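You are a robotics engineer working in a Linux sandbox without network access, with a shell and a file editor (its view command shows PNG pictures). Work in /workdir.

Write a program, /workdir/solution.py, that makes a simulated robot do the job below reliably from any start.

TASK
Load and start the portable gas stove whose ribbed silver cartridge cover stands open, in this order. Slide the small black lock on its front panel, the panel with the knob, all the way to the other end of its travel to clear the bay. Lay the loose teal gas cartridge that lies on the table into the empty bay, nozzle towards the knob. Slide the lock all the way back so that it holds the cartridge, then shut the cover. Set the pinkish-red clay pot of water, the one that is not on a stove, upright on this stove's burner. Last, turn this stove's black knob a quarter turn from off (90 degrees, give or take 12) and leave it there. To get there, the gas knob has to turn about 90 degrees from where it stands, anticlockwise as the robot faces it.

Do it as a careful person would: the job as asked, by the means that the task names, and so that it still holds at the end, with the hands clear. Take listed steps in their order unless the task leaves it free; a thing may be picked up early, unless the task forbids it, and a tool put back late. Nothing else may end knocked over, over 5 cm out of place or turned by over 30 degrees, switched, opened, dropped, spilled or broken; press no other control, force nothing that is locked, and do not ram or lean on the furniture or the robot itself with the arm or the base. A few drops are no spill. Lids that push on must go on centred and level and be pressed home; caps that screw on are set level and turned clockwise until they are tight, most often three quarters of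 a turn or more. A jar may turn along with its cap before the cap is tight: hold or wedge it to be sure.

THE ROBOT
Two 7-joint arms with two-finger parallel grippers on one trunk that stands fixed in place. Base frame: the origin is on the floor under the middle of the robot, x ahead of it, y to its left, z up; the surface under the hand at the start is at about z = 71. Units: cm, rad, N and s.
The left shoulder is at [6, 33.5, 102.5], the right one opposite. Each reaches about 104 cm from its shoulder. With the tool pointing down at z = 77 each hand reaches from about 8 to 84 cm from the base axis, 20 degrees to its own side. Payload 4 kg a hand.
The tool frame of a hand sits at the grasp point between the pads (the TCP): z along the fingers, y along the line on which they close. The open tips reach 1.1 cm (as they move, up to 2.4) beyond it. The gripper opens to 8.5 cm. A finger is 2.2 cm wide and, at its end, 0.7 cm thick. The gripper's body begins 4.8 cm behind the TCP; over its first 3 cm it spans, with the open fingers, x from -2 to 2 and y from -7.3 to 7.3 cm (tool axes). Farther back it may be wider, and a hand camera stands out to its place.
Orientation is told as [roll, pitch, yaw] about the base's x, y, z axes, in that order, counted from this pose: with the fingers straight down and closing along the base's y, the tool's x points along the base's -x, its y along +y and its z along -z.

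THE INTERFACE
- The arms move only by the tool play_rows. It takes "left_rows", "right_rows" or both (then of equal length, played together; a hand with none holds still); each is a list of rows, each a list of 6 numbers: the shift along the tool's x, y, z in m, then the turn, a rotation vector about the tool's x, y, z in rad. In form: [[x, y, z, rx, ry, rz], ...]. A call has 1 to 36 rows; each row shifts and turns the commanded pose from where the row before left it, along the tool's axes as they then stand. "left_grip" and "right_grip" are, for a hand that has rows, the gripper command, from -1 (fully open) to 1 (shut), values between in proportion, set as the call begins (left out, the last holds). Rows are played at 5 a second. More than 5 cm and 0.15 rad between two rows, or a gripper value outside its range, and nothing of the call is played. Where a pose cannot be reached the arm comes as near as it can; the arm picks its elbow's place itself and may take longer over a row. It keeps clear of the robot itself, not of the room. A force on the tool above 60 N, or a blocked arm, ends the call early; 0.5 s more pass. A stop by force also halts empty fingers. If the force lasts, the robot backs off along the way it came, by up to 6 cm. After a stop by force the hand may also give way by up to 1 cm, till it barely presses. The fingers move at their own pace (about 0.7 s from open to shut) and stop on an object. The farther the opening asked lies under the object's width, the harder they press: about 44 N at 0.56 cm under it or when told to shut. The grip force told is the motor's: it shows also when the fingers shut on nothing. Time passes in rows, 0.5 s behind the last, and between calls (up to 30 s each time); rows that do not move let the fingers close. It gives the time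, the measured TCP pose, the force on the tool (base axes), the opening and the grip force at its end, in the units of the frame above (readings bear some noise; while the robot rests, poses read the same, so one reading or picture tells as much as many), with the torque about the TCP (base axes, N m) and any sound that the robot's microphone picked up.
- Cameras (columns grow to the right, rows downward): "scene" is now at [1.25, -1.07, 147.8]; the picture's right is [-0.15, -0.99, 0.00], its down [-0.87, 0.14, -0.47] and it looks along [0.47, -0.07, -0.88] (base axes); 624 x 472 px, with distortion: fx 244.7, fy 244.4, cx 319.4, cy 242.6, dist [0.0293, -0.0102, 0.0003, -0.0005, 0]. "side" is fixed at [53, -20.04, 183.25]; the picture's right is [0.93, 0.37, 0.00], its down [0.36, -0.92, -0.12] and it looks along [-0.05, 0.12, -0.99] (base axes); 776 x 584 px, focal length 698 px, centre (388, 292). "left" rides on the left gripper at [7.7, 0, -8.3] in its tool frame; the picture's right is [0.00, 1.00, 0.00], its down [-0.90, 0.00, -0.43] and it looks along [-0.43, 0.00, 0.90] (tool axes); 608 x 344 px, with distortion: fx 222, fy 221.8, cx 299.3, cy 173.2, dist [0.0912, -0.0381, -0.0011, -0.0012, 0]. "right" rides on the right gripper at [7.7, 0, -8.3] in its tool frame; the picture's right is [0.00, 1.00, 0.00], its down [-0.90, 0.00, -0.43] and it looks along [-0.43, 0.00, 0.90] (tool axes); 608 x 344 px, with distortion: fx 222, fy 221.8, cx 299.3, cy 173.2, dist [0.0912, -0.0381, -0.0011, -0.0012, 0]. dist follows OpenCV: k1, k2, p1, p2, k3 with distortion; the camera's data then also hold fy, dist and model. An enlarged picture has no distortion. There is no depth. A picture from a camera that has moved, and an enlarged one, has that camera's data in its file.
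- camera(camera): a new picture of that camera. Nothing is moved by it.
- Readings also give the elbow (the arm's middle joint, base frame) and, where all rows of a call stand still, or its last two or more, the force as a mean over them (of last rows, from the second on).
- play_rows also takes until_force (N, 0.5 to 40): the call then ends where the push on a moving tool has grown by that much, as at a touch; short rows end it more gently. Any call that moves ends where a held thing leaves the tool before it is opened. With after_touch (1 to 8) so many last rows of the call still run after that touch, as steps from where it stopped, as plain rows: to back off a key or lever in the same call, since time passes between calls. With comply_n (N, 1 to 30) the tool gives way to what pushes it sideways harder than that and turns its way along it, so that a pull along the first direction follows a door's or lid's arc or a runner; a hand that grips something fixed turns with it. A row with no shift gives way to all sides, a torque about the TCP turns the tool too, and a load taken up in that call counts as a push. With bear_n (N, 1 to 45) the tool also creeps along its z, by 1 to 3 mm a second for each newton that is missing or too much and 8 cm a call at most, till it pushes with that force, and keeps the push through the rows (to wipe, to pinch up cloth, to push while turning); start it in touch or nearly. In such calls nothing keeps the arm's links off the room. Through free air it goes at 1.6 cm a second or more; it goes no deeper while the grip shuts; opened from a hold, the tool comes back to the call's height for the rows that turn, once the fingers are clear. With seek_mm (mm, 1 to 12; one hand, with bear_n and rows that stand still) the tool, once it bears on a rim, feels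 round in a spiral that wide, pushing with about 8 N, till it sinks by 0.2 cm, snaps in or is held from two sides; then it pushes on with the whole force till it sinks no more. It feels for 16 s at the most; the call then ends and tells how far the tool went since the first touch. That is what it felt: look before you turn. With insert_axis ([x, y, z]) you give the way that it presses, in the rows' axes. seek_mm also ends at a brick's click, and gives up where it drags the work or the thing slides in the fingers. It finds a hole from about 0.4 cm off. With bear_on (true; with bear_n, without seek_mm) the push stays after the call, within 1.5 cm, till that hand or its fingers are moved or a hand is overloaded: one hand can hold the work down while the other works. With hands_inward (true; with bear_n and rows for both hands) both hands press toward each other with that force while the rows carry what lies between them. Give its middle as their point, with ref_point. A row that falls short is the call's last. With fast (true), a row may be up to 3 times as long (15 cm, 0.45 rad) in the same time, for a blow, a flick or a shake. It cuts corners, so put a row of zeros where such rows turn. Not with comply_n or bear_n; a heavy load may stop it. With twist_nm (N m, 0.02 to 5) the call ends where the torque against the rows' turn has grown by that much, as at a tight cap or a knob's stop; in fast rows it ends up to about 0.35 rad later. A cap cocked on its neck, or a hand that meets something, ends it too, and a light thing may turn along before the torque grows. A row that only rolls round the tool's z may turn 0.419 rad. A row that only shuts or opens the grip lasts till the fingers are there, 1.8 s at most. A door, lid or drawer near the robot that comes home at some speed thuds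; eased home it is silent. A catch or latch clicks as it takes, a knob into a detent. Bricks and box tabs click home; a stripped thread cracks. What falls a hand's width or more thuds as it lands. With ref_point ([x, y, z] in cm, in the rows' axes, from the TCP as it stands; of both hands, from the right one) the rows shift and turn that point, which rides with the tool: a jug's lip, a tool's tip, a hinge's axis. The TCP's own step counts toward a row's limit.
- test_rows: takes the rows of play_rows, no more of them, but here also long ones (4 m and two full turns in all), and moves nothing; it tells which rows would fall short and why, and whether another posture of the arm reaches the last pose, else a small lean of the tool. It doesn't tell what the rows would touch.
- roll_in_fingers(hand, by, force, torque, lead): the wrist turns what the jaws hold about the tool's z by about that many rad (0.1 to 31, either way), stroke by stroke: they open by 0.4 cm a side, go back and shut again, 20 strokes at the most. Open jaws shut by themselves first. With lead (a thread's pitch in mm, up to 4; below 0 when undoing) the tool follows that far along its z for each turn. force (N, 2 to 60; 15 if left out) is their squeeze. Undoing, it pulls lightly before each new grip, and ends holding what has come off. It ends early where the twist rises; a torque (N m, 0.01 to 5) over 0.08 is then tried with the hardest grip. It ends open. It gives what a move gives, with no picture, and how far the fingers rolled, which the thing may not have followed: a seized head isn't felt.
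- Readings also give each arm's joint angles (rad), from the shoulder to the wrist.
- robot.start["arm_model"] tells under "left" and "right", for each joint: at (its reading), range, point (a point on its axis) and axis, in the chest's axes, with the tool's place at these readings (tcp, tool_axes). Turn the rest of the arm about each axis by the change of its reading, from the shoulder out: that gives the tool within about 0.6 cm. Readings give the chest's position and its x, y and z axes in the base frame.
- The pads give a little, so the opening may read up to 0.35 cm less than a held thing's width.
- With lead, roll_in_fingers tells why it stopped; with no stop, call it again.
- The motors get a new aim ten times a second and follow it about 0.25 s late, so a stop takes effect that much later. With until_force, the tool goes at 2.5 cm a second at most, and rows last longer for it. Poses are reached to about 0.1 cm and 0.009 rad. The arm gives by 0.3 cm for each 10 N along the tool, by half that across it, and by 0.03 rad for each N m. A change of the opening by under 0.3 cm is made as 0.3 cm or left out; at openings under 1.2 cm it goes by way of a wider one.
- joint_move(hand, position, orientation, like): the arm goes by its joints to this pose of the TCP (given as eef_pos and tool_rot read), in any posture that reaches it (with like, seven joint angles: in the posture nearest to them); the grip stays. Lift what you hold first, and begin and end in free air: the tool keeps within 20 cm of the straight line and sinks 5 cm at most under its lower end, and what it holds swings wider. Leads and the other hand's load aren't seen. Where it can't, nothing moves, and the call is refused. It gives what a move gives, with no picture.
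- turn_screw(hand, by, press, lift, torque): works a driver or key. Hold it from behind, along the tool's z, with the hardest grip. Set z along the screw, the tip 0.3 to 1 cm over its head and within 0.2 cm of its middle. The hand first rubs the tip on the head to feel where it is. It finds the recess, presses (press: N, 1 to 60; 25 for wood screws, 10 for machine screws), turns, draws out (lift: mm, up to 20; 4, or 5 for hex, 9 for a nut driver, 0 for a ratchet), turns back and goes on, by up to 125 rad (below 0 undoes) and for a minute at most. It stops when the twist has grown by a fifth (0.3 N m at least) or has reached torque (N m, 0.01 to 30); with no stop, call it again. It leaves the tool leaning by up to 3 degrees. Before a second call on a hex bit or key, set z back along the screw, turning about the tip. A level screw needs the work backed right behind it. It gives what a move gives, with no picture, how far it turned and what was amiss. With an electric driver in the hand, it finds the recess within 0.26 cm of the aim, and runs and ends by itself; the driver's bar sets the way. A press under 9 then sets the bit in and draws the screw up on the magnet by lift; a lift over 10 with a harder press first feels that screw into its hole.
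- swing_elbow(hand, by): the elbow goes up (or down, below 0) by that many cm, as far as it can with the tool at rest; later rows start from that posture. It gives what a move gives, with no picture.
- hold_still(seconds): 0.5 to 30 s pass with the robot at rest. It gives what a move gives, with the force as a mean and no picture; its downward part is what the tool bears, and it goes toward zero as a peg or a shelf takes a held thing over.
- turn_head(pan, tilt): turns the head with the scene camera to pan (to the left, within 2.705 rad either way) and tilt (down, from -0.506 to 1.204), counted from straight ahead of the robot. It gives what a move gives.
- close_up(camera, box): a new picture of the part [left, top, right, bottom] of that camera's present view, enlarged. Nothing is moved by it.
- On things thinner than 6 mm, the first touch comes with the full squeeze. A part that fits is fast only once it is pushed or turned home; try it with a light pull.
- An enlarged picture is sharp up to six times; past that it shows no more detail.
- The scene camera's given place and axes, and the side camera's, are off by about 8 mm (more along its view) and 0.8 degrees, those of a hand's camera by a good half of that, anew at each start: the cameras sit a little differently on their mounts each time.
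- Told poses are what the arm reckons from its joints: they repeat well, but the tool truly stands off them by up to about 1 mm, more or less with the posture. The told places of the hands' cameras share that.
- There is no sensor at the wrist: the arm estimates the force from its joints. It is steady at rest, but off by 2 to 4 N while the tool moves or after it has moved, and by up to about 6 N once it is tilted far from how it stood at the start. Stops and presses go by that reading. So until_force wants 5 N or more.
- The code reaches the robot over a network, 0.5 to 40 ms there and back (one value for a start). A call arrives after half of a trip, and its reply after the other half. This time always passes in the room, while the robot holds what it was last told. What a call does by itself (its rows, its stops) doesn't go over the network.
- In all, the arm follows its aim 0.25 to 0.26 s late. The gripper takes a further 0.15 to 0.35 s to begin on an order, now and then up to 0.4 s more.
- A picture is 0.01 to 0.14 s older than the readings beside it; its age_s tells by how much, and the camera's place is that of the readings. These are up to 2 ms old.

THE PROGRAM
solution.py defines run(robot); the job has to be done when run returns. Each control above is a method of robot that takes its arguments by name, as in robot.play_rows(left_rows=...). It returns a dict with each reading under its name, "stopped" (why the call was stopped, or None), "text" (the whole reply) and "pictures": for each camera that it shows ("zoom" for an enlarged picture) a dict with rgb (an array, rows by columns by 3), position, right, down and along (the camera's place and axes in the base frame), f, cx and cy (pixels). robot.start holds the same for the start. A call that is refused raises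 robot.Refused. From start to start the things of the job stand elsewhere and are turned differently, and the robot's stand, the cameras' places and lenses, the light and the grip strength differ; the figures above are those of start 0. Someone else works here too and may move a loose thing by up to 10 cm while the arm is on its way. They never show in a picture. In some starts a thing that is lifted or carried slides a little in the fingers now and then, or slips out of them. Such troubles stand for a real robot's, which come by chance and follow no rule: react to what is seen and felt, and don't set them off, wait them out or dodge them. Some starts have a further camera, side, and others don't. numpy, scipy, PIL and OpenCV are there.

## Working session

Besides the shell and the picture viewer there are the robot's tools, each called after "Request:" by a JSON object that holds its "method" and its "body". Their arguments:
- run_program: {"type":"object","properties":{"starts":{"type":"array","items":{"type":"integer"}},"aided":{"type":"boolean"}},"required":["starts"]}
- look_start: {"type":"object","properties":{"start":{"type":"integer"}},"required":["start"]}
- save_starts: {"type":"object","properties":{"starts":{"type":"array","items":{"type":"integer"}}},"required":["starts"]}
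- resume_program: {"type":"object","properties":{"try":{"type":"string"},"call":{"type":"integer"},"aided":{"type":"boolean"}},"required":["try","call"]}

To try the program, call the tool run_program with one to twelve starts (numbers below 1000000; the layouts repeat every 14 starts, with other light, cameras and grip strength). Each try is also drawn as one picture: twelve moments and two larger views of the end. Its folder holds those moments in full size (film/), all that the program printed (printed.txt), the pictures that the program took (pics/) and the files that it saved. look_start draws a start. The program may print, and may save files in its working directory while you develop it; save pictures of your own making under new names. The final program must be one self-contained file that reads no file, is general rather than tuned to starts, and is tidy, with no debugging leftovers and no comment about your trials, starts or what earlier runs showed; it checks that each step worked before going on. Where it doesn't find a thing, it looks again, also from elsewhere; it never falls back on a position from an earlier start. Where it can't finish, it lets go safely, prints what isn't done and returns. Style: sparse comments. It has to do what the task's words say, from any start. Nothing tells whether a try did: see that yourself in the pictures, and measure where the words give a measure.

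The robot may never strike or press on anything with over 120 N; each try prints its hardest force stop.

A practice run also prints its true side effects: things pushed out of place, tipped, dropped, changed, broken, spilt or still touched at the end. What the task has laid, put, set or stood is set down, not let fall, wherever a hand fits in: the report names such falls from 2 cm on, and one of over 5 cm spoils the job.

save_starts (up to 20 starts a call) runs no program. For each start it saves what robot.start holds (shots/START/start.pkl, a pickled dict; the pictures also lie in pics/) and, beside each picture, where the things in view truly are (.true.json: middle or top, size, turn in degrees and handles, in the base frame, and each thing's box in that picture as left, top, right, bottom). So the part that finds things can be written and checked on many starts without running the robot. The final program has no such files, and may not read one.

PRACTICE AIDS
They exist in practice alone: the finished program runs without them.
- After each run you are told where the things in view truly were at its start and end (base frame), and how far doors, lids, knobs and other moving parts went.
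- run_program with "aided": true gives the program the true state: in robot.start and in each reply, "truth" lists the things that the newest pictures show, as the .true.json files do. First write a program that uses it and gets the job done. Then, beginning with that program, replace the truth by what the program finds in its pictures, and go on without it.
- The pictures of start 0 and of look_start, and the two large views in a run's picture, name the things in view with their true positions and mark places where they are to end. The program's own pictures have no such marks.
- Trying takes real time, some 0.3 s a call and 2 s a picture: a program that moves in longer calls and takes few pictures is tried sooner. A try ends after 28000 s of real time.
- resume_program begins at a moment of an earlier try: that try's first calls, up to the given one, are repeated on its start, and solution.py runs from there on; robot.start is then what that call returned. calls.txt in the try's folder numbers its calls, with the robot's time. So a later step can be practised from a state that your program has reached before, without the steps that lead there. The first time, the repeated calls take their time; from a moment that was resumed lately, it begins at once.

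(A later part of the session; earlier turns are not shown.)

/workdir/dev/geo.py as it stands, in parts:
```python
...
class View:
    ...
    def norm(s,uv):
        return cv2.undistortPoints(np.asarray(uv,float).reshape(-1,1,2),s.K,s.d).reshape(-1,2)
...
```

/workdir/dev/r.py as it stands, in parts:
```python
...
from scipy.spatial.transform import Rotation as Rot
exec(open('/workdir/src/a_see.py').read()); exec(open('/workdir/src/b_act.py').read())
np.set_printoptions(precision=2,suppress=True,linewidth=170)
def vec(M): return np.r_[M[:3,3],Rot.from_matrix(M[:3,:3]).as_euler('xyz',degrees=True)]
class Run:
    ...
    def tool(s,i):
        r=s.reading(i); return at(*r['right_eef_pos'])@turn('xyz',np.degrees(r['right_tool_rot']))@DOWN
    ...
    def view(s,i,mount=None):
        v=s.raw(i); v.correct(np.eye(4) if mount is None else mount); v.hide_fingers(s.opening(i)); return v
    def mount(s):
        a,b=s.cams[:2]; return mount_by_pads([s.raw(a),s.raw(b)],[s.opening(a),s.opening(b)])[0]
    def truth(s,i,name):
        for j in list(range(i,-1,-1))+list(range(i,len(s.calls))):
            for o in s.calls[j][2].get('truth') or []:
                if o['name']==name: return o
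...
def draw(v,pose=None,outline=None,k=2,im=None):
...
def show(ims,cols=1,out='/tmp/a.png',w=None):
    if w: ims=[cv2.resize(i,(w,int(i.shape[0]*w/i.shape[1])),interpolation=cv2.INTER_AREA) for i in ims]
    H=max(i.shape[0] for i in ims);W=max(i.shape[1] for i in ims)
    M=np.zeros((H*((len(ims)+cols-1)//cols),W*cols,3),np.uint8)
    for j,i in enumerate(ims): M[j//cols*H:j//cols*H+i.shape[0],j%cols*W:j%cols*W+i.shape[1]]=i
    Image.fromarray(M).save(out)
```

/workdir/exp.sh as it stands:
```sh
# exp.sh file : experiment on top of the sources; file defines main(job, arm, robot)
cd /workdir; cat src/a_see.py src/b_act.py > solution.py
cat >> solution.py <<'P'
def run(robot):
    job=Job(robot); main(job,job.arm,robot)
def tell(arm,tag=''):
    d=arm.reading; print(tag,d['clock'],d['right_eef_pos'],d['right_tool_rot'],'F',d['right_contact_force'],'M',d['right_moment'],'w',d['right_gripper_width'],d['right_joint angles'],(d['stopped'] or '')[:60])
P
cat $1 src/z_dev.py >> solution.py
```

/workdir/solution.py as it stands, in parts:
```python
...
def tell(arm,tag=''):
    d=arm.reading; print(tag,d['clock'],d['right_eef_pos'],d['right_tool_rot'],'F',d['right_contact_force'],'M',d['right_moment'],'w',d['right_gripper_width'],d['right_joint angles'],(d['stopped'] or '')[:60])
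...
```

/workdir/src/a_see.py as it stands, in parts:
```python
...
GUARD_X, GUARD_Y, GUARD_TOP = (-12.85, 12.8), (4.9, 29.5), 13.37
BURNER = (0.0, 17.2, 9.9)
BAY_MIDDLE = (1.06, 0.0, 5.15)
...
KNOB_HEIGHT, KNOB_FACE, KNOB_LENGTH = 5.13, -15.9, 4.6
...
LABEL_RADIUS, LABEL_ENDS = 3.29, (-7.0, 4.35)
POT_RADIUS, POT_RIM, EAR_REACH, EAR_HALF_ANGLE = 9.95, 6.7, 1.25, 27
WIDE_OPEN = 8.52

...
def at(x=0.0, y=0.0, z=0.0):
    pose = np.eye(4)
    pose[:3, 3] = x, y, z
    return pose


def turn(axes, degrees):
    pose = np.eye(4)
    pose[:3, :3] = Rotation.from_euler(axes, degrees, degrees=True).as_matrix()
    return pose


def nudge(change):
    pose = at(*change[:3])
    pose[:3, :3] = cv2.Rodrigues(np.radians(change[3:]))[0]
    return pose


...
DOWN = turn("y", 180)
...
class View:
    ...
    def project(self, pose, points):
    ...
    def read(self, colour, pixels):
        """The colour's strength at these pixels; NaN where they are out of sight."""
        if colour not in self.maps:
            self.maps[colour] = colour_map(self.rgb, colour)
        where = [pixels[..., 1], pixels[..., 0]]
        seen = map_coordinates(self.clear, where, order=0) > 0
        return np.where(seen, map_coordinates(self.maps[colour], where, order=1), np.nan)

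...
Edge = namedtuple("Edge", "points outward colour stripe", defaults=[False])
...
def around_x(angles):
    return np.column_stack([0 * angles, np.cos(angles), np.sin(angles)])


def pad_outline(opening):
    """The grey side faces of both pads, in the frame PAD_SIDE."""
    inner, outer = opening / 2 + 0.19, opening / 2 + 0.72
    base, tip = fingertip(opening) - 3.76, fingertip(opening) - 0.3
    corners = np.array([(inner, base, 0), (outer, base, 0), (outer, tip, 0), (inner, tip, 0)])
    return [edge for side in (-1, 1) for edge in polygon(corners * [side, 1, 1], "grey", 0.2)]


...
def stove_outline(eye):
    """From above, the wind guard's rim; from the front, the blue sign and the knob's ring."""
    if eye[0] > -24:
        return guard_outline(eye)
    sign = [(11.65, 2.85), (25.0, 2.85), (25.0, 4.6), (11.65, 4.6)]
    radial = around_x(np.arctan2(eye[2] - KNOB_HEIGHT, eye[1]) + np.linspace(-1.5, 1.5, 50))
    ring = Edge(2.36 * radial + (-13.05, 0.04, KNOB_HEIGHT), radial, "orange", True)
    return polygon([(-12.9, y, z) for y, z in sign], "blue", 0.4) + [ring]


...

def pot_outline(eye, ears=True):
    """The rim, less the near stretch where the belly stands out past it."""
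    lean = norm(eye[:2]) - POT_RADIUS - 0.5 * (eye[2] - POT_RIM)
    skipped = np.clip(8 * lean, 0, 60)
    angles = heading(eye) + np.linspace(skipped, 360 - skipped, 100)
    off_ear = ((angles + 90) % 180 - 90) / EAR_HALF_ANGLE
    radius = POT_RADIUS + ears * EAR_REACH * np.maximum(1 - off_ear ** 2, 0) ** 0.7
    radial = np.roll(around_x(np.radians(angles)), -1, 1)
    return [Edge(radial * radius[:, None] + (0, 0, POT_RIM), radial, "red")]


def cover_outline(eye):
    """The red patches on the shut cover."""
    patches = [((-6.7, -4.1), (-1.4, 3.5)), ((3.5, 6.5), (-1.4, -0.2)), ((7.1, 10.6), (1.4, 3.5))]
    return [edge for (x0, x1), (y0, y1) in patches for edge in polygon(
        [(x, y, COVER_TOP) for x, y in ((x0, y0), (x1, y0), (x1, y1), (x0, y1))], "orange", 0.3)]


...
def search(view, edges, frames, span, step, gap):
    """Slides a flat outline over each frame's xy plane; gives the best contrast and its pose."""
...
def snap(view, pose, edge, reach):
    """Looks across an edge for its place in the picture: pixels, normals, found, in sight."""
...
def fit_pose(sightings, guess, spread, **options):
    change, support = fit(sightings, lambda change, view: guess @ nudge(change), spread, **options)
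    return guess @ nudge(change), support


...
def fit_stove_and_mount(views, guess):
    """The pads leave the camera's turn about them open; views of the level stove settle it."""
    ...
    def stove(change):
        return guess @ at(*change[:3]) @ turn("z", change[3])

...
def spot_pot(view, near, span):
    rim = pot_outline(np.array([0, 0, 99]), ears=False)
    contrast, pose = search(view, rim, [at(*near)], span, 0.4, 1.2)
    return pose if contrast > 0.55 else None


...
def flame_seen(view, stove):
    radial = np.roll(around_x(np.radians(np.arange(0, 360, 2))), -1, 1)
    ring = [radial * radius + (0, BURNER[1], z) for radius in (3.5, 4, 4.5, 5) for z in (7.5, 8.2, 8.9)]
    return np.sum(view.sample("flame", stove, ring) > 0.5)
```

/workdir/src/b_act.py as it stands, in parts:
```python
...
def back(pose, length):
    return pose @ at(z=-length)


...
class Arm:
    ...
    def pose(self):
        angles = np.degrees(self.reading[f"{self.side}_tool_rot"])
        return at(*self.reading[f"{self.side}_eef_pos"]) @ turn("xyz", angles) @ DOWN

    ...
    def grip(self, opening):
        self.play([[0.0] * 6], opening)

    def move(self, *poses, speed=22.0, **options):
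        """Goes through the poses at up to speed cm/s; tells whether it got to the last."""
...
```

```bash
cd /workdir; cat > /tmp/e.py <<'E'
def main(job,arm,robot):
    tell(arm,'begin'); g=arm.pose
    def pot():
        d=robot._r.camera(camera='right'); print('   ',[(o['centre'],o['tilt'],o['yaw']) for o in d['truth'] if o['name']=='clay pot'])
    pot()
    g=at(-13,-4,0.15)@g
    arm.move(g,speed=6); tell(arm,'dragged'); pot()
    for z in (1,2,4,7,11,16):
        arm.move(at(z=z)@g,speed=4); tell(arm,'up%d'%z); pot()
    arm.move(at(-20,10,16)@g,speed=12); tell(arm,'carry'); pot()
    arm.move(at(0,0,16)@g,speed=12); tell(arm,'carry'); pot()
    arm.move(at(0,0,2)@g,speed=10); tell(arm,'carry'); pot()
E
sh exp.sh /tmp/e.py; ls runs/015_start5/film; tail -12 runs/015_start5/calls.txt | cut -c1-200
```

```text
00_0s.png
01_10s.png
02_24s.png
03_36s.png
04_46s.png
05_58s.png
06_75s.png
07_87s.png
08_102s.png
09_112s.png
10_127s.png
11_137s.png
89 116.7 s test_rows
90 119.0 s play_rows
91 119.0 s camera
92 123.3 s play_rows
93 123.3 s camera
94 124.7 s play_rows
95 126.6 s play_rows
96 129.6 s play_rows
97 130.9 s play_rows
98 132.9 s play_rows
99 133.8 s play_rows
100 137.1 s play_rows
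```

Request:
{"method": "resume_program", "body": {"try": "runs/015_start5", "call": 94, "aided": true}}

```text
start 5: the program ran to its end; ended at 153 s after 21 calls; force stops 0; side effects: pot is still touched; picture: runs/017_start5/film.png
truly, at the start (base frame, cm): cartridge lock middle [43.9, 1.1, 78.2], slid to 4.2 (shut 0.0, open 4.2); gas cartridge middle [52.8, -22.0, 74.2], turned -90.0 degrees; first stove cartridge bay top [51.1, -0.8, 72.9], turned -86.0 degrees; cartridge cover middle [51.8, -9.2, 77.3], turned to 100.0 degrees (shut 0.0, open 100.0); clay pot middle [89.8, -7.0, 74.5], turned -174.0 degrees; first stove burner top [48.7, 16.2, 80.9], turned -86.0 degrees; gas knob middle [36.0, -2.1, 76.1], turned to 0.0 degrees (shut 0.0, open 100.0); wind guard middle [48.7, 16.2, 80.9], turned -86.0 degrees; gas stove middle [49.0, 11.4, 76.0], turned -86.0 degrees; folded hand towel middle [46.1, 38.1, 72.2], its own corners [[36.7, 43.3, 71.3], [36.6, 42.5, 71.9], [35.7, 41.6, 72.4], [37.3, 43.3, 73.0]], 27% lying open
truly, at the end (base frame, cm): cartridge lock middle [43.9, 1.1, 78.2], slid to 4.2 (shut 0.0, open 4.2); gas cartridge middle [51.1, -0.4, 76.2], turned -86.0 degrees; first stove cartridge bay top [51.1, -0.8, 72.9], turned -86.0 degrees; cartridge cover middle [51.2, -2.3, 78.9], turned to -0.0 degrees (shut 0.0, open 100.0); clay pot middle [76.8, -10.7, 75.4], turned -174.0 degrees; first stove burner top [48.7, 16.2, 80.9], turned -86.0 degrees; gas knob middle [36.0, -2.1, 76.1], turned to -0.0 degrees (shut 0.0, open 100.0); wooden pestle middle [48.1, 62.2, 85.1], turned -100.0 degrees; wooden mortar middle [46.7, 65.4, 79.4], turned -50.0 degrees; gas stove middle [49.0, 11.4, 76.0], turned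 -86.0 degrees; folded hand towel middle [46.1, 38.1, 72.2], its own corners [[36.7, 43.3, 71.3], [36.6, 42.5, 71.9], [35.7, 41.6, 72.4], [37.3, 43.3, 73.0]], 27% lying open; wind guard middle [48.7, 16.2, 80.9], turned -86.0 degrees; chopping board middle [48.1, 62.5, 72.9], turned -90.0 degrees
truly, parts that move: cartridge lock slides from 0 (shut) to 42 (open) mm: 42 at the start, -0 to 42 on the way, 42 at the end; cartridge cover turns from 0 (shut) to 100 (open) degrees: 100 at the start, -0 to 100 on the way, -0 at the end; gas knob turns from 0 (shut) to 100 (open) degrees: 0 at the start, 0 to 0 on the way, -0 at the end
begin 124.7 [86.4, -15.31, 76.62] [0.281, -0.508, -0.485] F [3.1, -0.5, -0.6] M [0.25, 0.59, 0.06] w 0.6 [0.077, 1.232, -0.496, 0.922, 0.969, 0.616, 1.911] 
    [([89.8, -7.0, 74.5], 0, -174.0)]
dragged 129.8 [73.31, -19.3, 76.73] [0.274, -0.506, -0.49] F [3.8, 0.7, -1.9] M [0.03, 0.53, -0.2] w 0.6 [0.188, 0.925, -0.105, 1.578, 1.196, 0.201, 1.361] 
    [([76.8, -11.0, 74.6], 0, -174.0)]
up1 131.9 [73.44, -19.32, 77.8] [0.284, -0.513, -0.473] F [1.4, -0.5, -0.1] M [0.24, 0.53, 0.22] w 0.6 [0.166, 0.908, -0.127, 1.585, 1.199, 0.197, 1.391] 
    [([76.9, -10.7, 74.5], 0, -173.0)]
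up2 133.2 [73.29, -19.37, 78.92] [0.274, -0.508, -0.489] F [2.2, -0.3, -7.8] M [-0.32, 0.69, 0.05] w 0.6 [0.136, 0.892, -0.192, 1.574, 1.159, 0.269, 1.438] 
    [([76.9, -10.8, 75.5], 1, -175.0)]
up4 135.5 [73.53, -19.21, 80.66] [0.293, -0.506, -0.494] F [0.3, 0.5, -7.2] M [-0.58, 0.56, -0.05] w 0.6 [0.094, 0.871, -0.251, 1.569, 1.129, 0.297, 1.491] 
    [([77.1, -10.6, 77.4], 0, -174.0)]
up7 137.7 [73.38, -19.37, 83.81] [0.283, -0.508, -0.486] F [2.1, 0.0, -8.5] M [-0.45, 0.57, -0.06] w 0.6 [0.038, 0.829, -0.351, 1.555, 1.068, 0.386, 1.593] 
    [([76.9, -10.8, 80.5], 1, -174.0)]
up11 140.0 [73.48, -19.3, 87.8] [0.283, -0.508, -0.486] F [2.4, -0.4, -8.4] M [-0.51, 0.72, -0.01] w 0.6 [-0.016, 0.784, -0.45, 1.52, 0.991, 0.485, 1.7] 
    [([77.0, -10.7, 84.5], 1, -174.0)]
up16 142.7 [73.39, -19.31, 92.75] [0.278, -0.508, -0.482] F [0.7, -0.6, -8.5] M [-0.35, 0.43, 0.06] w 0.6 [-0.065, 0.731, -0.546, 1.468, 0.906, 0.606, 1.817] 
    [([76.9, -10.7, 89.4], 1, -174.0)]
carry 146.5 [53.34, -9.36, 92.76] [0.276, -0.506, -0.476] F [2.8, -0.3, -7.8] M [-0.51, 0.74, 0.0] w 0.6 [0.342, 0.431, -0.393, 1.962, 1.087, 0.541, 1.176] 
    [([56.8, -0.7, 89.4], 1, -174.0)]
carry 150.2 [73.37, -19.37, 92.82] [0.283, -0.51, -0.492] F [1.5, -0.1, -9.3] M [-0.55, 0.46, -0.06] w 0.6 [-0.059, 0.726, -0.532, 1.473, 0.901, 0.595, 1.808] 
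    [([77.0, -10.8, 89.5], 1, -175.0)]
carry 153.4 [73.32, -19.24, 78.7] [0.283, -0.506, -0.485] F [2.4, -0.4, -7.4] M [-0.53, 0.78, 0.16] w 0.6 [0.14, 0.894, -0.176, 1.578, 1.155, 0.243, 1.44] 
    [([76.8, -10.7, 75.4], 1, -174.0)]
```

```bash
cd /workdir; for r in 013_start0 014_start0 014_start2 015_start1 015_start3 015_start4 015_start5; do echo $r; ./lg $r | grep -i "cartridge_in_hand\|uf: 11\|{g 1.0}.* w 0\.[1-9]\|uf: 7\|cartridge_seated" | cut -c1-130; done; cat > /tmp/x.py <<'E'
exec(open('/workdir/dev/r.py').read())
for t in ['014_start0','014_start2','015_start1','015_start3','015_start4','015_start5']:
    r=Run(t); print(t,[d['right_grip_force'] for n,k,d in r.calls if k.get('right_grip')==1.0])
E
python /tmp/x.py
```

```text
013_start0
 59.3 #45 == cartridge_in_hand [7.85 -0.01 1.27 | 180.0 0.4 -0.0]
 64.5 #48 == cartridge_in_hand [7.84 -0.02 2.15 | -180.0 -5.5 -0.3]
 66.1 #50 == cartridge_in_hand [7.89 -0.03 2.15 | -180.0 -6.3 -0.3]
 69.5 #52   rows 13 {uf: 7} [58.64, 3.47, 83.92] F [0.7, 0.8, -2.4] w 6.43 STOP 6 touch
 89.5 #63 == cartridge_seated False
105.5 #77 == cartridge_in_hand [7.90 0.06 1.73 | 180.0 -3.0 0.4]
110.6 #80 == cartridge_in_hand [7.81 -0.01 2.61 | -180.0 -8.8 -0.2]
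112.2 #82 == cartridge_in_hand [7.92 -0.05 2.54 | -180.0 -9.4 -0.5]
117.3 #84   rows 14 {uf: 7} [58.83, 4.2, 80.23] F [3.5, 0.3, 2.9] w 6.43 
125.9 #90 == cartridge_seated True
014_start0
 59.4 #45 == cartridge_in_hand [7.94 -0.01 1.28 | 180.0 0.3 -0.1]
 64.5 #48 == cartridge_in_hand [7.95 0.03 1.21 | -180.0 1.1 0.1]
 66.1 #50 == cartridge_in_hand [8.00 0.01 1.22 | 180.0 0.7 -0.2]
 71.1 #52   rows 14 {uf: 7} [58.23, 3.95, 80.44] F [3.4, 0.8, 2.2] w 6.43 
 79.8 #58 == cartridge_seated True
125.0 #88   rows 1 {g 1.0} [76.92, -24.28, 76.46] F [0.2, 1.1, -0.5] w 0.84 
141.4 #93   rows 10 {uf: 11} [44.07, 13.52, 86.89] F [-0.5, 1.6, -1.6] w 0.67 STOP 9 touch
014_start2
 56.6 #45 == cartridge_in_hand [7.98 0.03 1.25 | -180.0 0.3 0.1]
 61.6 #48 == cartridge_in_hand [7.92 -0.00 1.21 | -180.0 1.2 0.0]
 63.2 #50 == cartridge_in_hand [8.00 0.06 1.20 | -180.0 0.8 0.1]
 68.4 #52   rows 14 {uf: 7} [53.2, 3.82, 80.38] F [2.1, -0.7, 0.3] w 6.44 
 76.6 #58 == cartridge_seated False
015_start1
 67.9 #58 == cartridge_in_hand [7.83 0.00 1.10 | 180.0 -1.1 0.2]
 74.4 #61 == cartridge_in_hand [7.79 0.08 1.16 | 180.0 -1.5 0.2]
 76.0 #63 == cartridge_in_hand [7.82 0.08 1.11 | 180.0 -1.1 0.3]
 80.9 #65   rows 14 {uf: 7} [53.25, 8.95, 79.78] F [-0.2, -1.0, -4.6] w 6.54 
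 89.6 #72 == cartridge_seated True
137.4 #102   rows 1 {g 1.0} [75.08, -14.05, 76.48] F [1.3, -3.4, 0.4] w 0.72 
155.0 #107   rows 11 {uf: 11} [35.9, 21.73, 86.41] F [0.8, 0.4, 0.4] w 0.72 
015_start3
 54.7 #47 == cartridge_in_hand [7.81 0.03 1.28 | 180.0 -0.6 0.3]
 60.0 #50 == cartridge_in_hand [7.80 0.07 1.76 | 180.0 -3.6 0.4]
 61.5 #52 == cartridge_in_hand [7.84 0.07 1.75 | 180.0 -3.9 0.2]
 66.5 #54   rows 14 {uf: 7} [53.36, 8.79, 80.21] F [0.7, 0.2, 2.3] w 6.44 
 74.0 #60 == cartridge_seated True
147.4 #111   rows 1 {g 1.0} [72.08, -18.66, 76.54] F [0.5, 2.2, 1.3] w 0.6 
164.8 #116   rows 11 {uf: 11} [35.98, 21.71, 86.42] F [-0.4, -0.5, 1.6] w 0.6 
015_start4
 55.4 #47 == cartridge_in_hand [7.82 0.00 1.40 | 180.0 0.5 -0.0]
 60.8 #50 == cartridge_in_hand [7.76 -0.00 1.39 | -180.0 1.3 0.1]
 62.4 #52 == cartridge_in_hand [7.83 0.03 1.34 | 180.0 1.0 -0.0]
 67.5 #54   rows 13 {uf: 7} [58.07, 3.76, 80.56] F [1.4, -0.4, 0.8] w 6.44 
 75.3 #60 == cartridge_seated True
201.1 #149   rows 1 {g 1.0} [83.44, -4.61, 75.89] F [0.3, 1.0, 0.1] w 0.8 
015_start5
 55.2 #47 == cartridge_in_hand [7.86 0.03 1.34 | 180.0 -0.3 0.6]
 60.5 #50 == cartridge_in_hand [7.90 0.07 1.27 | 180.0 -0.1 0.7]
 62.1 #52 == cartridge_in_hand [7.90 -0.02 1.01 | 180.0 3.3 -0.4]
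 67.0 #54   rows 13 {uf: 7} [58.03, -1.16, 80.57] F [3.2, 0.5, 0.6] w 6.45 
 75.0 #60 == cartridge_seated True
124.7 #94   rows 1 {g 1.0} [86.39, -15.32, 76.62] F [3.1, -0.5, -0.6] w 0.6 
014_start0 [43.1, 34.0, 44.3, 13.0, 43.3]
014_start2 [35.6]
015_start1 [42.5, 31.2, 43.2, 33.4, 42.4, 42.6, 42.6, 42.5]
015_start3 [22.4, 18.5, 22.8, 18.7, 22.7]
015_start4 [43.3, 30.8, 44.7]
015_start5 [43.6, 34.4, 42.7]
```

```bash
cd /workdir; cat > /tmp/e.py <<'E'
def main(job,arm,robot):
    def pot():
        d=robot._r.camera(camera='right'); return [o for o in d['truth'] if o['name']=='clay pot'][0]
    for w,rr,lean in ((5.4,8.9,14),(4.6,8.7,14),(4.6,8.7,20),(4.0,8.55,14),(4.0,8.5,21),(3.4,8.3,21),(3.4,8.3,28),(3.0,8.1,28)):
        o=pot(); c=o['centre']
        wall=at(c[0],c[1],71)@turn('z',-150)@at(rr,0,w)@turn('z',90); g=wall@turn('x',lean)@DOWN
        arm.move(back(g,8),opening=4); ok=arm.move(g,speed=6,until_force=8); p1=arm.pose[:3,3]-g[:3,3]; o1=pot()
        arm.grip(0); o2=pot(); d=arm.reading; m=d['right_moment']; f=d['right_contact_force']
        arm.move(at(z=3)@g,speed=4); o3=pot(); d=arm.reading
        rad=lambda o:round(float((np.array(o['centre'])-c)@[np.cos(np.radians(-150)),np.sin(np.radians(-150)),0]),2)
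        print(w,rr,lean,ok,np.round(p1,1),'pushed',rad(o1),'| shut',rad(o2),o2['centre'][2],o2['tilt'],f,m,'| lifted',rad(o3),round(o3['centre'][2]-3,1),o3['tilt'],'w',d['right_gripper_width'])
        arm.move(g,speed=3,until_force=11); arm.grip(4); arm.move(back(g,8))
E
sh exp.sh /tmp/e.py
```

```text
(no output)
```

Request:
{"method": "resume_program", "body": {"try": "runs/015_start3", "call": 86, "aided": true}}

```text
start 3: the program ran to its end; ended at 231 s after 88 calls; force stops 0; side effects: none; picture: runs/018_start3/film.png
truly, at the start (base frame, cm): cartridge lock middle [38.9, 11.1, 78.2], slid to 4.2 (shut 0.0, open 4.2); gas cartridge middle [47.8, -12.0, 74.2], turned -90.0 degrees; first stove cartridge bay top [46.1, 9.2, 72.9], turned -86.0 degrees; cartridge cover middle [46.8, 0.8, 77.3], turned to 100.0 degrees (shut 0.0, open 100.0); clay pot middle [80.1, -14.2, 74.5], turned -83.0 degrees; first stove burner top [43.7, 26.2, 80.9], turned -86.0 degrees; gas knob middle [31.0, 7.9, 76.1], turned to 0.0 degrees (shut 0.0, open 100.0); wind guard middle [43.7, 26.2, 80.9], turned -86.0 degrees; gas stove middle [44.0, 21.4, 76.0], turned -86.0 degrees; folded hand towel middle [41.1, 48.1, 72.2], its own corners [[31.7, 53.3, 71.3], [31.6, 52.5, 71.9], [30.7, 51.6, 72.4], [32.3, 53.3, 73.0]], 27% lying open
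truly, at the end (base frame, cm): cartridge lock middle [38.9, 11.1, 78.2], slid to 4.2 (shut 0.0, open 4.2); gas cartridge middle [45.7, 9.7, 76.1], turned -86.0 degrees; first stove cartridge bay top [46.1, 9.2, 72.9], turned -86.0 degrees; cartridge cover middle [46.2, 7.7, 78.9], turned to -0.0 degrees (shut 0.0, open 100.0); clay pot middle [81.7, -15.0, 74.5], turned -86.0 degrees; first stove burner top [43.7, 26.2, 80.9], turned -86.0 degrees; gas knob middle [31.0, 7.9, 76.1], turned to 0.0 degrees (shut 0.0, open 100.0); wind guard middle [43.7, 26.2, 80.9], turned -86.0 degrees; wooden pestle middle [43.1, 72.2, 85.1], turned -100.0 degrees; folded hand towel middle [41.1, 48.1, 72.2], its own corners [[31.7, 53.3, 71.3], [31.6, 52.5, 71.9], [30.7, 51.6, 72.4], [32.3, 53.3, 73.0]], 27% lying open; pot lid middle [113.0, -22.0, 73.5], turned -90.0 degrees; gas stove middle [44.0, 21.4, 76.0], turned -86.0 degrees
truly, parts that move: cartridge lock slides from 0 (shut) to 42 (open) mm: 42 at the start, -0 to 42 on the way, 42 at the end; cartridge cover turns from 0 (shut) to 100 (open) degrees: 100 at the start, -0 to 100 on the way, -0 at the end; gas knob turns from 0 (shut) to 100 (open) degrees: 0 at the start, 0 to 0 on the way, 0 at the end
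5.4 8.9 14 True [-0.1  0.  -0. ] pushed 0.0 | shut -0.04 74.5 0 [0.3, 2.6, 1.3] [0.1, 0.0, 0.16] | lifted 0.04 74.3 1 w 0.6
4.6 8.7 14 True [0.  0.1 0.1] pushed 0.0 | shut 0.0 74.5 0 [0.1, 0.3, 1.4] [0.27, -0.38, 0.08] | lifted 0.05 73.5 7 w 0.85
4.6 8.7 20 True [-0.1  0.  -0. ] pushed 0.0 | shut 0.0 74.5 0 [-1.2, -1.1, 1.2] [0.12, 0.0, -0.1] | lifted 0.0 74.4 0 w 0.85
4.0 8.55 14 True [-0.1 -0.   0. ] pushed 0.0 | shut 0.14 74.5 0 [0.4, 1.4, 2.4] [0.09, -0.4, -0.18] | lifted 0.36 72.5 10 w 0.92
4.0 8.5 21 True [-0.1 -0.1  0. ] pushed 0.0 | shut 0.0 74.5 0 [-0.1, -0.3, 0.7] [0.3, -0.55, -0.04] | lifted 0.09 74.0 2 w 0.92
3.4 8.3 21 True [0. 0. 0.] pushed 0.0 | shut 0.0 74.5 0 [-1.1, -0.6, -0.7] [0.43, -0.65, 0.03] | lifted 0.05 73.9 4 w 1.04
3.4 8.3 28 True [-0.1  0.1  0. ] pushed 0.0 | shut 0.22 74.8 3 [-2.5, -1.1, 2.3] [-0.15, 0.4, -0.07] | lifted 0.0 75.1 4 w 1.08
3.0 8.1 28 True [0.  0.  0.1] pushed 0.0 | shut 0.14 74.8 2 [-1.7, -1.9, 1.1] [-0.18, 0.38, 0.02] | lifted 0.22 75.1 4 w 1.12
```

```bash
cd /workdir; cat > /tmp/x.py <<'E'
exec(open('/workdir/dev/r.py').read())
r=Run('018'); m=Run('015_start3').mount(); print(r.cams)
ims=[]
for i in (r.cams[18],r.cams[19]):
    o=r.truth(i,'clay pot'); print(o); c=o['centre']; P=at(c[0],c[1],c[2]-3.55)@turn('z',o['yaw'])
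    ims.append(draw(r.view(i,m),P,pot_outline))
show(ims)
E
python /tmp/x.py
```

```text
[]Traceback (most recent call last):
  File "/tmp/x.py", line 4, in <module>
    for i in (r.cams[18],r.cams[19]):
              ~~~~~~^^^^
IndexError: list index out of range
```

View /tmp/a.png

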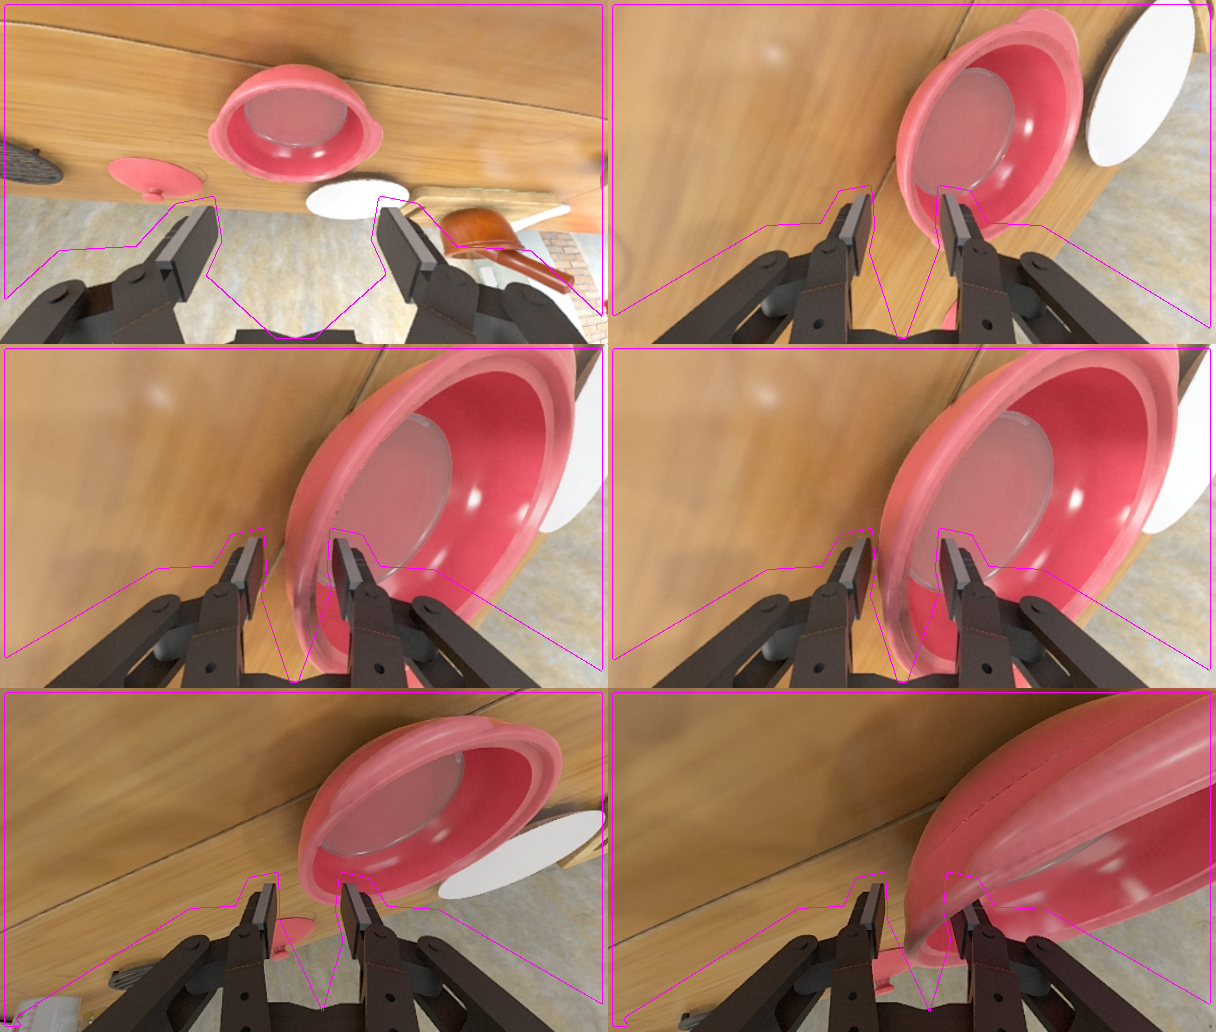

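```bash
cd /workdir; python - <<'E'
p='src/a_see.py'; s=open(p).read()
a=s.index("def pot_outline"); b=s.index("def cover_outline")
s=s[:a]+'''def pot_outline(eye):
    """In each direction round the pot's middle, the point of it that stands out farthest."""
    angles = np.arange(0.0, 360.0)
    off_ear = ((angles + 90) % 180 - 90) / EAR_HALF_ANGLE
    ears = EAR_REACH * np.maximum(1 - off_ear ** 2, 0)[:, None] ** 0.7
    rings = [around_z(angles) * radius + (0, 0, z) for radius, z in POT_BELLY]
    rings += [around_z(angles) * (radius + ears) + (0, 0, z) for radius, z in POT_LIP]
    points, middle = np.vstack(rings), np.array([0, 0, 4.0])
    rays = (points - eye) / norm(points - eye, axis=1, keepdims=True)
    side = np.cross(middle - eye, (0, 0, 1))
    up = np.cross(side, middle - eye) / norm(middle - eye)
    sectors = np.degrees(np.arctan2(rays @ up, rays @ side)) // 3
    order = np.lexsort((rays @ (middle - eye), sectors))
    points = points[order[np.unique(sectors[order], return_index=True)[1]]]
    return [Edge(points, (points - middle) / POT_RADIUS, "red")]


'''+s[b:]
s=s.replace('''def pad_outline''','''def around_z(degrees):
    return np.roll(around_x(np.radians(degrees)), -1, 1)


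def pad_outline''')
s=s.replace('''    rim = pot_outline(np.array([0, 0, 99]), ears=False)
    contrast, pose = search(view, rim, [at(*near)], span, 0.4, 1.2)
''','''    radial = around_z(np.arange(0, 360, 3))
    rim = Edge(POT_RADIUS * radial + (0, 0, POT_RIM), radial, "red")
    contrast, pose = search(view, [rim], [at(*near)], span, 0.4, 1.2)
''')
s=s.replace('''    radial = np.roll(around_x(np.radians(np.arange(0, 360, 2))), -1, 1)
''','''    radial = around_z(np.arange(0, 360, 2))
''')
s=s.replace('''WIDE_OPEN = 8.52''','''POT_BELLY = [(6.9, 0.6), (7.9, 1.7), (8.6, 3.0), (9.1, 4.3), (9.3, 5.4)]
POT_LIP = [(9.85, 6.3), (9.8, 6.9)]
WIDE_OPEN = 8.52''')
open(p,'w').write(s)
E
cat > dev/cal_pot.py <<'E'
exec(open('/workdir/dev/r.py').read())
from scipy.spatial import cKDTree
data=[]
for tag in ('014_start0','015_start1','015_start3','015_start4','015_start5'):
    r=Run(tag); m=r.mount(); S=r.stove()
    L=open(r.dir+'/log.txt').read().split('\n')
    ids=sorted({int(l.split('#')[1].split()[0]) for l in L if ('see_pot [' in l or 'pot_still' in l)})
    k=[int(l.split('#')[1].split()[0]) for l in L if 'fit_stove_and_mount' in l][0]
    cs=[c for c in r.cams[2:] if c<=k][-3:]
    _,tw,_=fit_stove_and_mount([r.view(c,m) for c in cs],S); m=tw@m
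    for i in ids[:4]+ids[-1:]:
        o=r.truth(i,'clay pot'); c=o['centre']; data.append((tag,i,r.view(i,m),at(c[0],c[1],c[2]-3.5)@turn('z',o['yaw'])))
def setp(x):
    global POT_BELLY,POT_LIP,EAR_REACH,EAR_HALF_ANGLE
    POT_BELLY=list(zip(x[:5],(0.6,1.7,3,4.3,5.4))); POT_LIP=[tuple(x[5:7]),tuple(x[7:9])]; EAR_REACH=x[9]; EAR_HALF_ANGLE=x[10]*20
x0=np.array([6.9,7.9,8.6,9.1,9.3,9.85,6.3,9.8,6.9,1.25,27/20]); x=np.r_[x0,np.zeros(3*len(data))]
for reach in (14,10,6,4):
    setp(x); obs=[]
    for j,(t,i,v,P) in enumerate(data):
        P=at(*x[11+3*j:14+3*j])@P
        e=pot_outline((inv(P)@v.pose)[:3,3])[0]; q,n,f,_=snap(v,P,e,reach)
        pts=e.points[f]; zs=[z for _,z in POT_BELLY+POT_LIP]
        obs.append((np.degrees(np.arctan2(pts[:,1],pts[:,0])),np.abs(pts[:,2:]-zs).argmin(1),q[f],n[f]))
    def res(x):
        setp(x); prof=np.array(POT_BELLY+POT_LIP); out=[]
        for j,((t,i,v,P),(a,k,q,n)) in enumerate(zip(data,obs)):
            ear=EAR_REACH*np.maximum(1-(((a+90)%180-90)/EAR_HALF_ANGLE)**2,0)**.7*(k>=5)
            p=around_z(a)*(prof[k,0]+ear)[:,None]+prof[k,1:]*[0,0,1]
            out.append(np.arctan(((v.project(at(*x[11+3*j:14+3*j])@P,p)-q)*n).sum(1)/(reach/4))*reach/4)
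        return np.r_[np.concatenate(out),(x[:11]-x0)*2,x[11:]*25]
    x=least_squares(res,x).x; print(x[:11],np.std(res(x)))
setp(x); ims=[]
for t,i,v,P in data:
    F,s=fit_pose([(v,pot_outline)],P,[1,1,.05,0,0,2],reaches=(12,6,3)); print(t,i,vec(F)-vec(P),round(s,2))
    ims.append(draw(v,F,pot_outline,k=1))
show([ims[k] for k in (0,2,4,7,12,13,17,23)],2)
E
python dev/cal_pot.py
```

```text
[ 7.54  8.38  9.11  9.62  9.56 10.13  6.3  10.11  6.97  1.01  1.32] 1.258701518094794
[ 7.56  8.35  9.1   9.61  9.3  10.15  6.4  10.13  6.95  1.02  1.32] 0.9072226432940188
[ 7.55  8.34  9.08  9.61  9.3  10.14  6.39 10.11  6.96  1.04  1.33] 0.7857524305030376
[ 7.53  8.32  9.06  9.6   9.3  10.14  6.4  10.08  6.98  1.06  1.32] 0.6772260457108624
014_start0 82 [-0.09 -0.05 -0.05  0.    0.    1.09] 1.0
014_start0 85 [-0.12  0.09  0.    0.    0.    0.87] 0.89
014_start0 87 [-0.05  0.09  0.03  0.    0.    0.45] 0.87
014_start0 101 [-0.33 -0.13  0.02  0.    0.   -0.69] 0.67
014_start0 101 [-0.33 -0.13  0.02  0.    0.   -0.69] 0.67
015_start1 96 [-0.09 -0.07 -0.11  0.    0.   -0.67] 1.0
015_start1 99 [ 0.01 -0.03 -0.12  0.    0.   -0.82] 0.84
015_start1 101 [ 0.02 -0.02 -0.    0.    0.    0.33] 0.98
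015_start1 115 [-0.3  -0.22  0.02  0.    0.    0.71] 0.87
015_start1 115 [-0.3  -0.22  0.02  0.    0.    0.71] 0.87
015_start3 84 [-0.01 -0.12 -0.1   0.    0.   -0.45] 1.0
015_start3 87 [ 0.13 -0.06 -0.01  0.    0.    1.71] 0.99
015_start3 89 [ 0.16 -0.08  0.03  0.    0.    0.55] 0.81
015_start3 105 [-0.03 -0.12 -0.1   0.    0.   -0.72] 1.0
015_start3 124 [-0.26 -0.2   0.04  0.    0.    0.61] 0.83
015_start4 89 [ 0.08 -0.01 -0.04  0.    0.    0.07] 1.0
015_start4 92 [0.1  0.07 0.04 0.   0.   0.94] 0.99
015_start4 94 [0.14 0.08 0.15 0.   0.   1.03] 0.95
015_start4 107 [ 0.07  0.   -0.04  0.    0.    0.01] 0.99
015_start4 148 [0.1  0.03 0.12 0.   0.   1.64] 0.92
015_start5 88 [-0.08  0.13 -0.08  0.    0.    0.45] 1.0
015_start5 91 [0.06 0.11 0.04 0.   0.   0.33] 0.95
015_start5 93 [-0.    0.09  0.15  0.    0.   -1.4 ] 0.96
015_start5 93 [-0.    0.09  0.15  0.    0.   -1.4 ] 0.96
```

View /tmp/a.png

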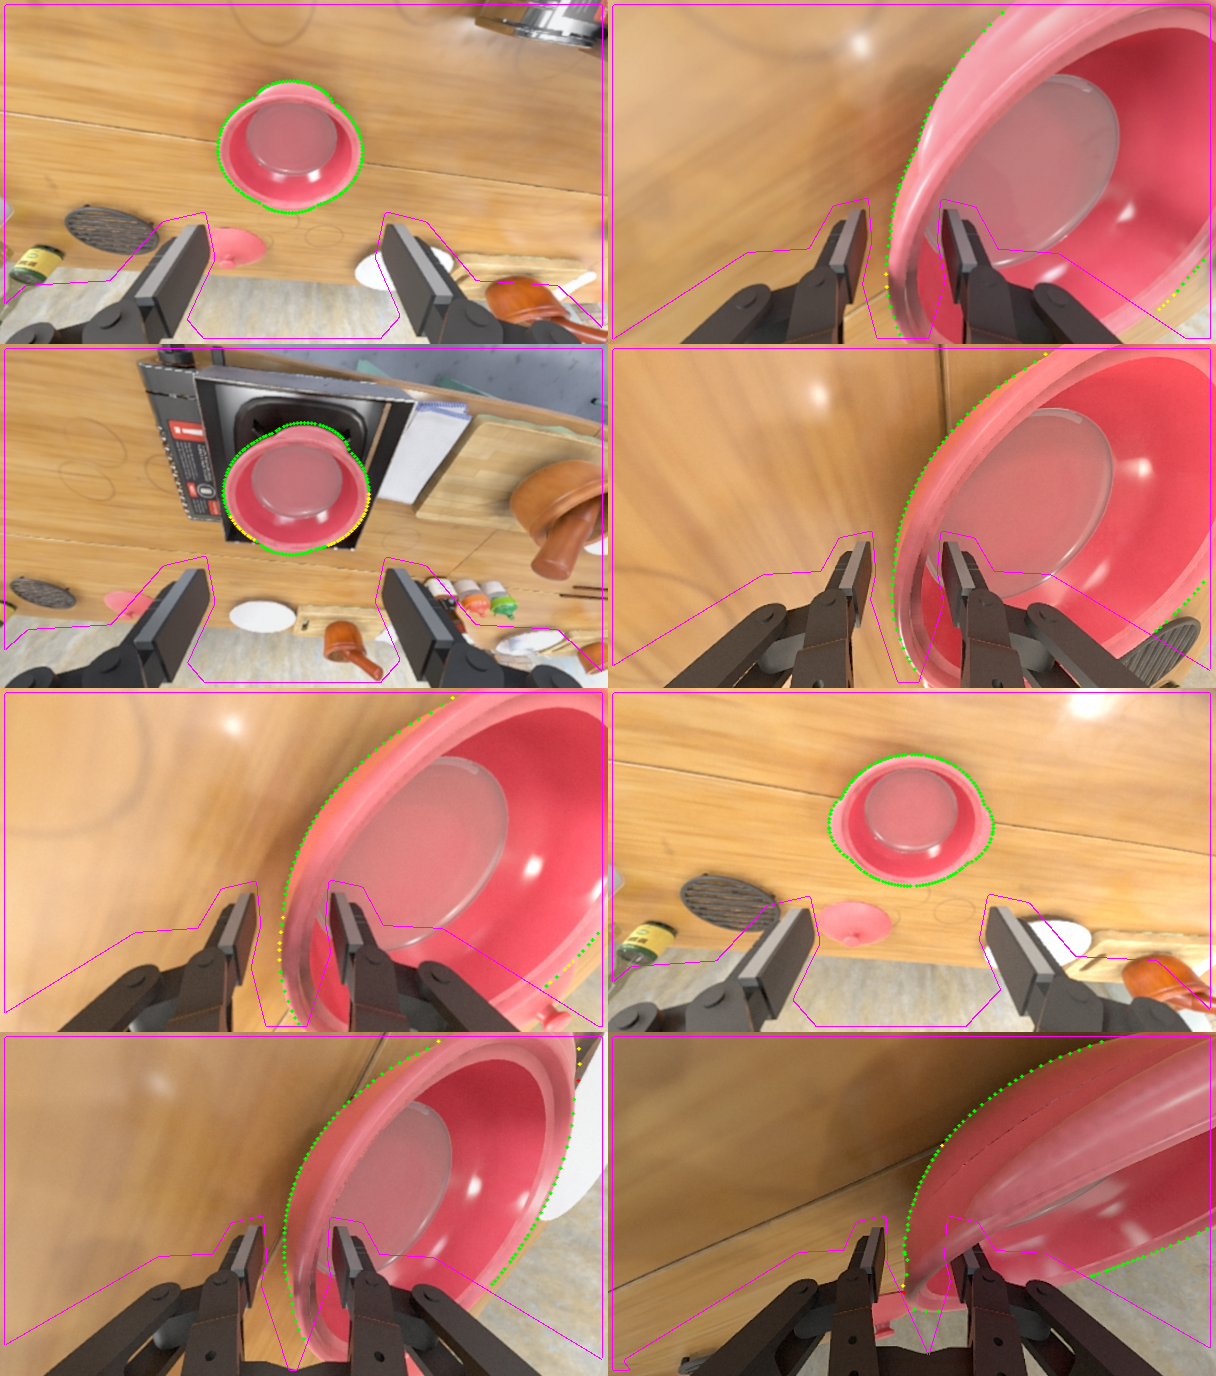

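```bash
cd /workdir; python - <<'E'
p='src/a_see.py'; s=open(p).read()
import re
s=re.sub(r"POT_RADIUS, POT_RIM, EAR_REACH, EAR_HALF_ANGLE = .*","POT_RADIUS, POT_RIM, EAR_REACH, EAR_HALF_ANGLE = 10.1, 7.0, 1.06, 26.5",s)
s=re.sub(r"POT_BELLY = .*","POT_BELLY = [(7.5, 0.6), (8.3, 1.7), (9.05, 3.0), (9.6, 4.3)]",s)
s=re.sub(r"POT_LIP = .*","POT_LIP = [(10.14, 6.4), (10.08, 7.0)]",s)
s=s.replace('''    sign = [(11.65, 2.85), (25.0, 2.85), (25.0, 4.6), (11.65, 4.6)]
''','''    (right, left), (low, high) = SIGN_Y, SIGN_Z
    sign = [(SIGN_X, right, low), (SIGN_X, left, low), (SIGN_X, left, high), (SIGN_X, right, high)]
''').replace('''Edge(2.36 * radial + (-13.05, 0.04, KNOB_HEIGHT), radial''','''Edge(RING_RADIUS * radial + RING, radial''').replace('''polygon([(-12.9, y, z) for y, z in sign], "blue", 0.4)''','''polygon(sign, "blue", 0.4)''')
s=s.replace('''BURNER = ''','''SIGN_X, SIGN_Y, SIGN_Z = -12.9, (11.65, 25.0), (2.85, 4.6)
RING, RING_RADIUS = (-13.05, 0.04, 5.13), 2.36
BURNER = ''',1)
open(p,'w').write(s)
E
cat > dev/cal_stove.py <<'E'
exec(open('/workdir/dev/r.py').read())
tags=sys.argv[1:]
data=[];mounts=[]
def nominal(r):
    g=r.truth(0,'wind guard')['centre']; return at(g[0],g[1],71)@turn('z',4.5)@at(y=-17.2)
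for j,tag in enumerate(tags):
    r=Run(tag); m=r.mount(); mounts.append(m); S=nominal(r)
    L=open(r.dir+'/log.txt').read().split('\n'); num=lambda l:int(l.split('#')[1].split()[0])
    k=[num(l) for l in L if 'measure_stove True' in l][0]
    for c in [c for c in r.cams[2:] if c<=k][-4:]:
        v=r.view(c,m)
        if norm((inv(S)@v.pose)[:2,3]-(-22,10))<16: data.append((j,c,v,S,'stove'))
    for l in L:
        if '== find_cartridge' in l or 'cartridge_in_hand [' in l:
            i=num(l); cs=[i] if 'hand' in l else [c for c in r.cams if c>=i][:3]
            for c in cs:
                o=r.truth(c,'gas cartridge'); 
                if o['tilt']==90 and o['yaw']==-90: data.append((j,c,r.view(c,m),at(*o['centre'])@turn('z',180),'label'))
names='GX1 GY0 GY1 GT SX SY0 SY1 SZ0 SZ1 RX RY RZ RR LR L0 L1 px py pz'.split()
x0=np.array([GUARD_X[1],*GUARD_Y,GUARD_TOP,SIGN_X,*SIGN_Y,*SIGN_Z,*RING,RING_RADIUS,LABEL_RADIUS,*LABEL_ENDS,0,0,0]); N=len(x0)
def setp(x):
    global GUARD_X,GUARD_Y,GUARD_TOP,SIGN_X,SIGN_Y,SIGN_Z,RING,RING_RADIUS,LABEL_RADIUS,LABEL_ENDS
    GUARD_X=(-12.85,x[0]);GUARD_Y=x[1:3];GUARD_TOP=x[3];SIGN_X=x[4];SIGN_Y=x[5:7];SIGN_Z=x[7:9];RING=x[9:12];RING_RADIUS=x[12];LABEL_RADIUS=x[13];LABEL_ENDS=x[14:16]
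CN={}
def polygon(corners, colour, spacing):
    corners = np.array(corners, float); edges = []
    for k,(a, b) in enumerate(zip(corners, np.roll(corners, -1, 0))):
        count = CN.setdefault((colour,k),max(2, round(norm(b - a) / spacing)))
        points = np.linspace(a, b, count + 2)[1:-1]; outward = (a + b) / 2 - corners.mean(0)
        edges.append(Edge(points, np.tile(outward / norm(outward), (count, 1)), colour))
    return edges
OUT={'stove':stove_outline,'label':label_outline}
eyes=[(inv(P)@v.pose)[:3,3] for j,c,v,P,kind in data]
x=np.r_[x0,np.zeros(3*len(tags))]
def place(x,j,v,P):
    tw=at(*x[N-3:N])@at(1.1)@nudge([0,0,0,*x[N+3*j:N+3*j+3]])@at(-1.1); return v.tool@inv(v.tool@tw)@P
for reach in (10,6,4,3):
    setp(x); obs=[]
    for (j,c,v,P,kind),eye in zip(data,eyes):
        s=[snap(v,place(x,j,v,P),e,reach) for e in OUT[kind](eye)]; obs.append([np.concatenate(a) for a in zip(*s)])
    def res(x,sep=False):
        setp(x); out=[]
        for (j,c,v,P,kind),eye,(q,n,f,_) in zip(data,eyes,obs):
            p=np.vstack([e.points for e in OUT[kind](eye)]); out.append(np.arctan(((v.project(place(x,j,v,P),p[f])-q[f])*n[f]).sum(1)/(reach/3))*reach/3)
        return out if sep else np.r_[np.concatenate(out),(x[:N]-x0)*np.r_[[8]*(N-3),[15]*3],x[N:]*2]
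    x=least_squares(res,x).x; print(np.std(res(x)))
print(dict(zip(names,np.round(x[:N],2).tolist()))); print(x[N:].reshape(-1,3))
print([(d[0],d[4][0],round(float(np.sqrt(np.mean(o**2))),1)) for d,o in zip(data,res(x,True))])
E
python dev/cal_stove.py 013_start0 014_start2 015_start1 015_start3 015_start4 015_start5
```

```text
0.6556037590848542
0.5365633079432512
0.46757830890672086
0.41506467468268865
{'GX1': 13.04, 'GY0': 4.86, 'GY1': 29.66, 'GT': 13.29, 'SX': -12.86, 'SY0': 11.62, 'SY1': 24.96, 'SZ0': 1.86, 'SZ1': 4.62, 'RX': -13.09, 'RY': 0.01, 'RZ': 5.15, 'RR': 2.34, 'LR': 3.3, 'L0': -6.96, 'L1': 4.3, 'px': -0.02, 'py': -0.01, 'pz': 0.04}
[[-0.27 -0.6   0.1 ]
 [ 0.02 -0.02 -0.01]
 [-0.42 -0.27 -0.16]
 [-0.74 -0.06  0.17]
 [ 0.21 -0.16 -0.4 ]
 [ 0.4  -0.01  0.42]]
[(0, 's', 0.3), (0, 's', 0.3), (0, 's', 0.4), (0, 'l', 0.4), (0, 'l', 0.4), (0, 'l', 0.5), (0, 'l', 0.6), (1, 's', 0.3), (1, 's', 0.6), (1, 's', 0.4), (1, 'l', 0.4), (1, 'l', 0.3), (1, 'l', 0.6), (1, 'l', 0.8), (2, 's', 0.3), (2, 's', 0.3), (2, 's', 0.3), (2, 's', 0.4), (2, 'l', 0.3), (2, 'l', 0.3), (3, 's', 0.2), (3, 's', 0.4), (3, 's', 0.5), (3, 's', 0.3), (3, 'l', 0.4), (3, 'l', 0.3), (3, 'l', 0.5), (4, 's', 0.3), (4, 's', 0.3), (4, 's', 0.4), (4, 's', 0.2), (4, 'l', 0.2), (4, 'l', 0.3), (4, 'l', 0.6), (4, 'l', 0.7), (5, 's', 0.4), (5, 's', 0.3), (5, 's', 0.3), (5, 's', 0.3), (5, 'l', 0.3), (5, 'l', 0.3), (5, 'l', 0.5)]
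```

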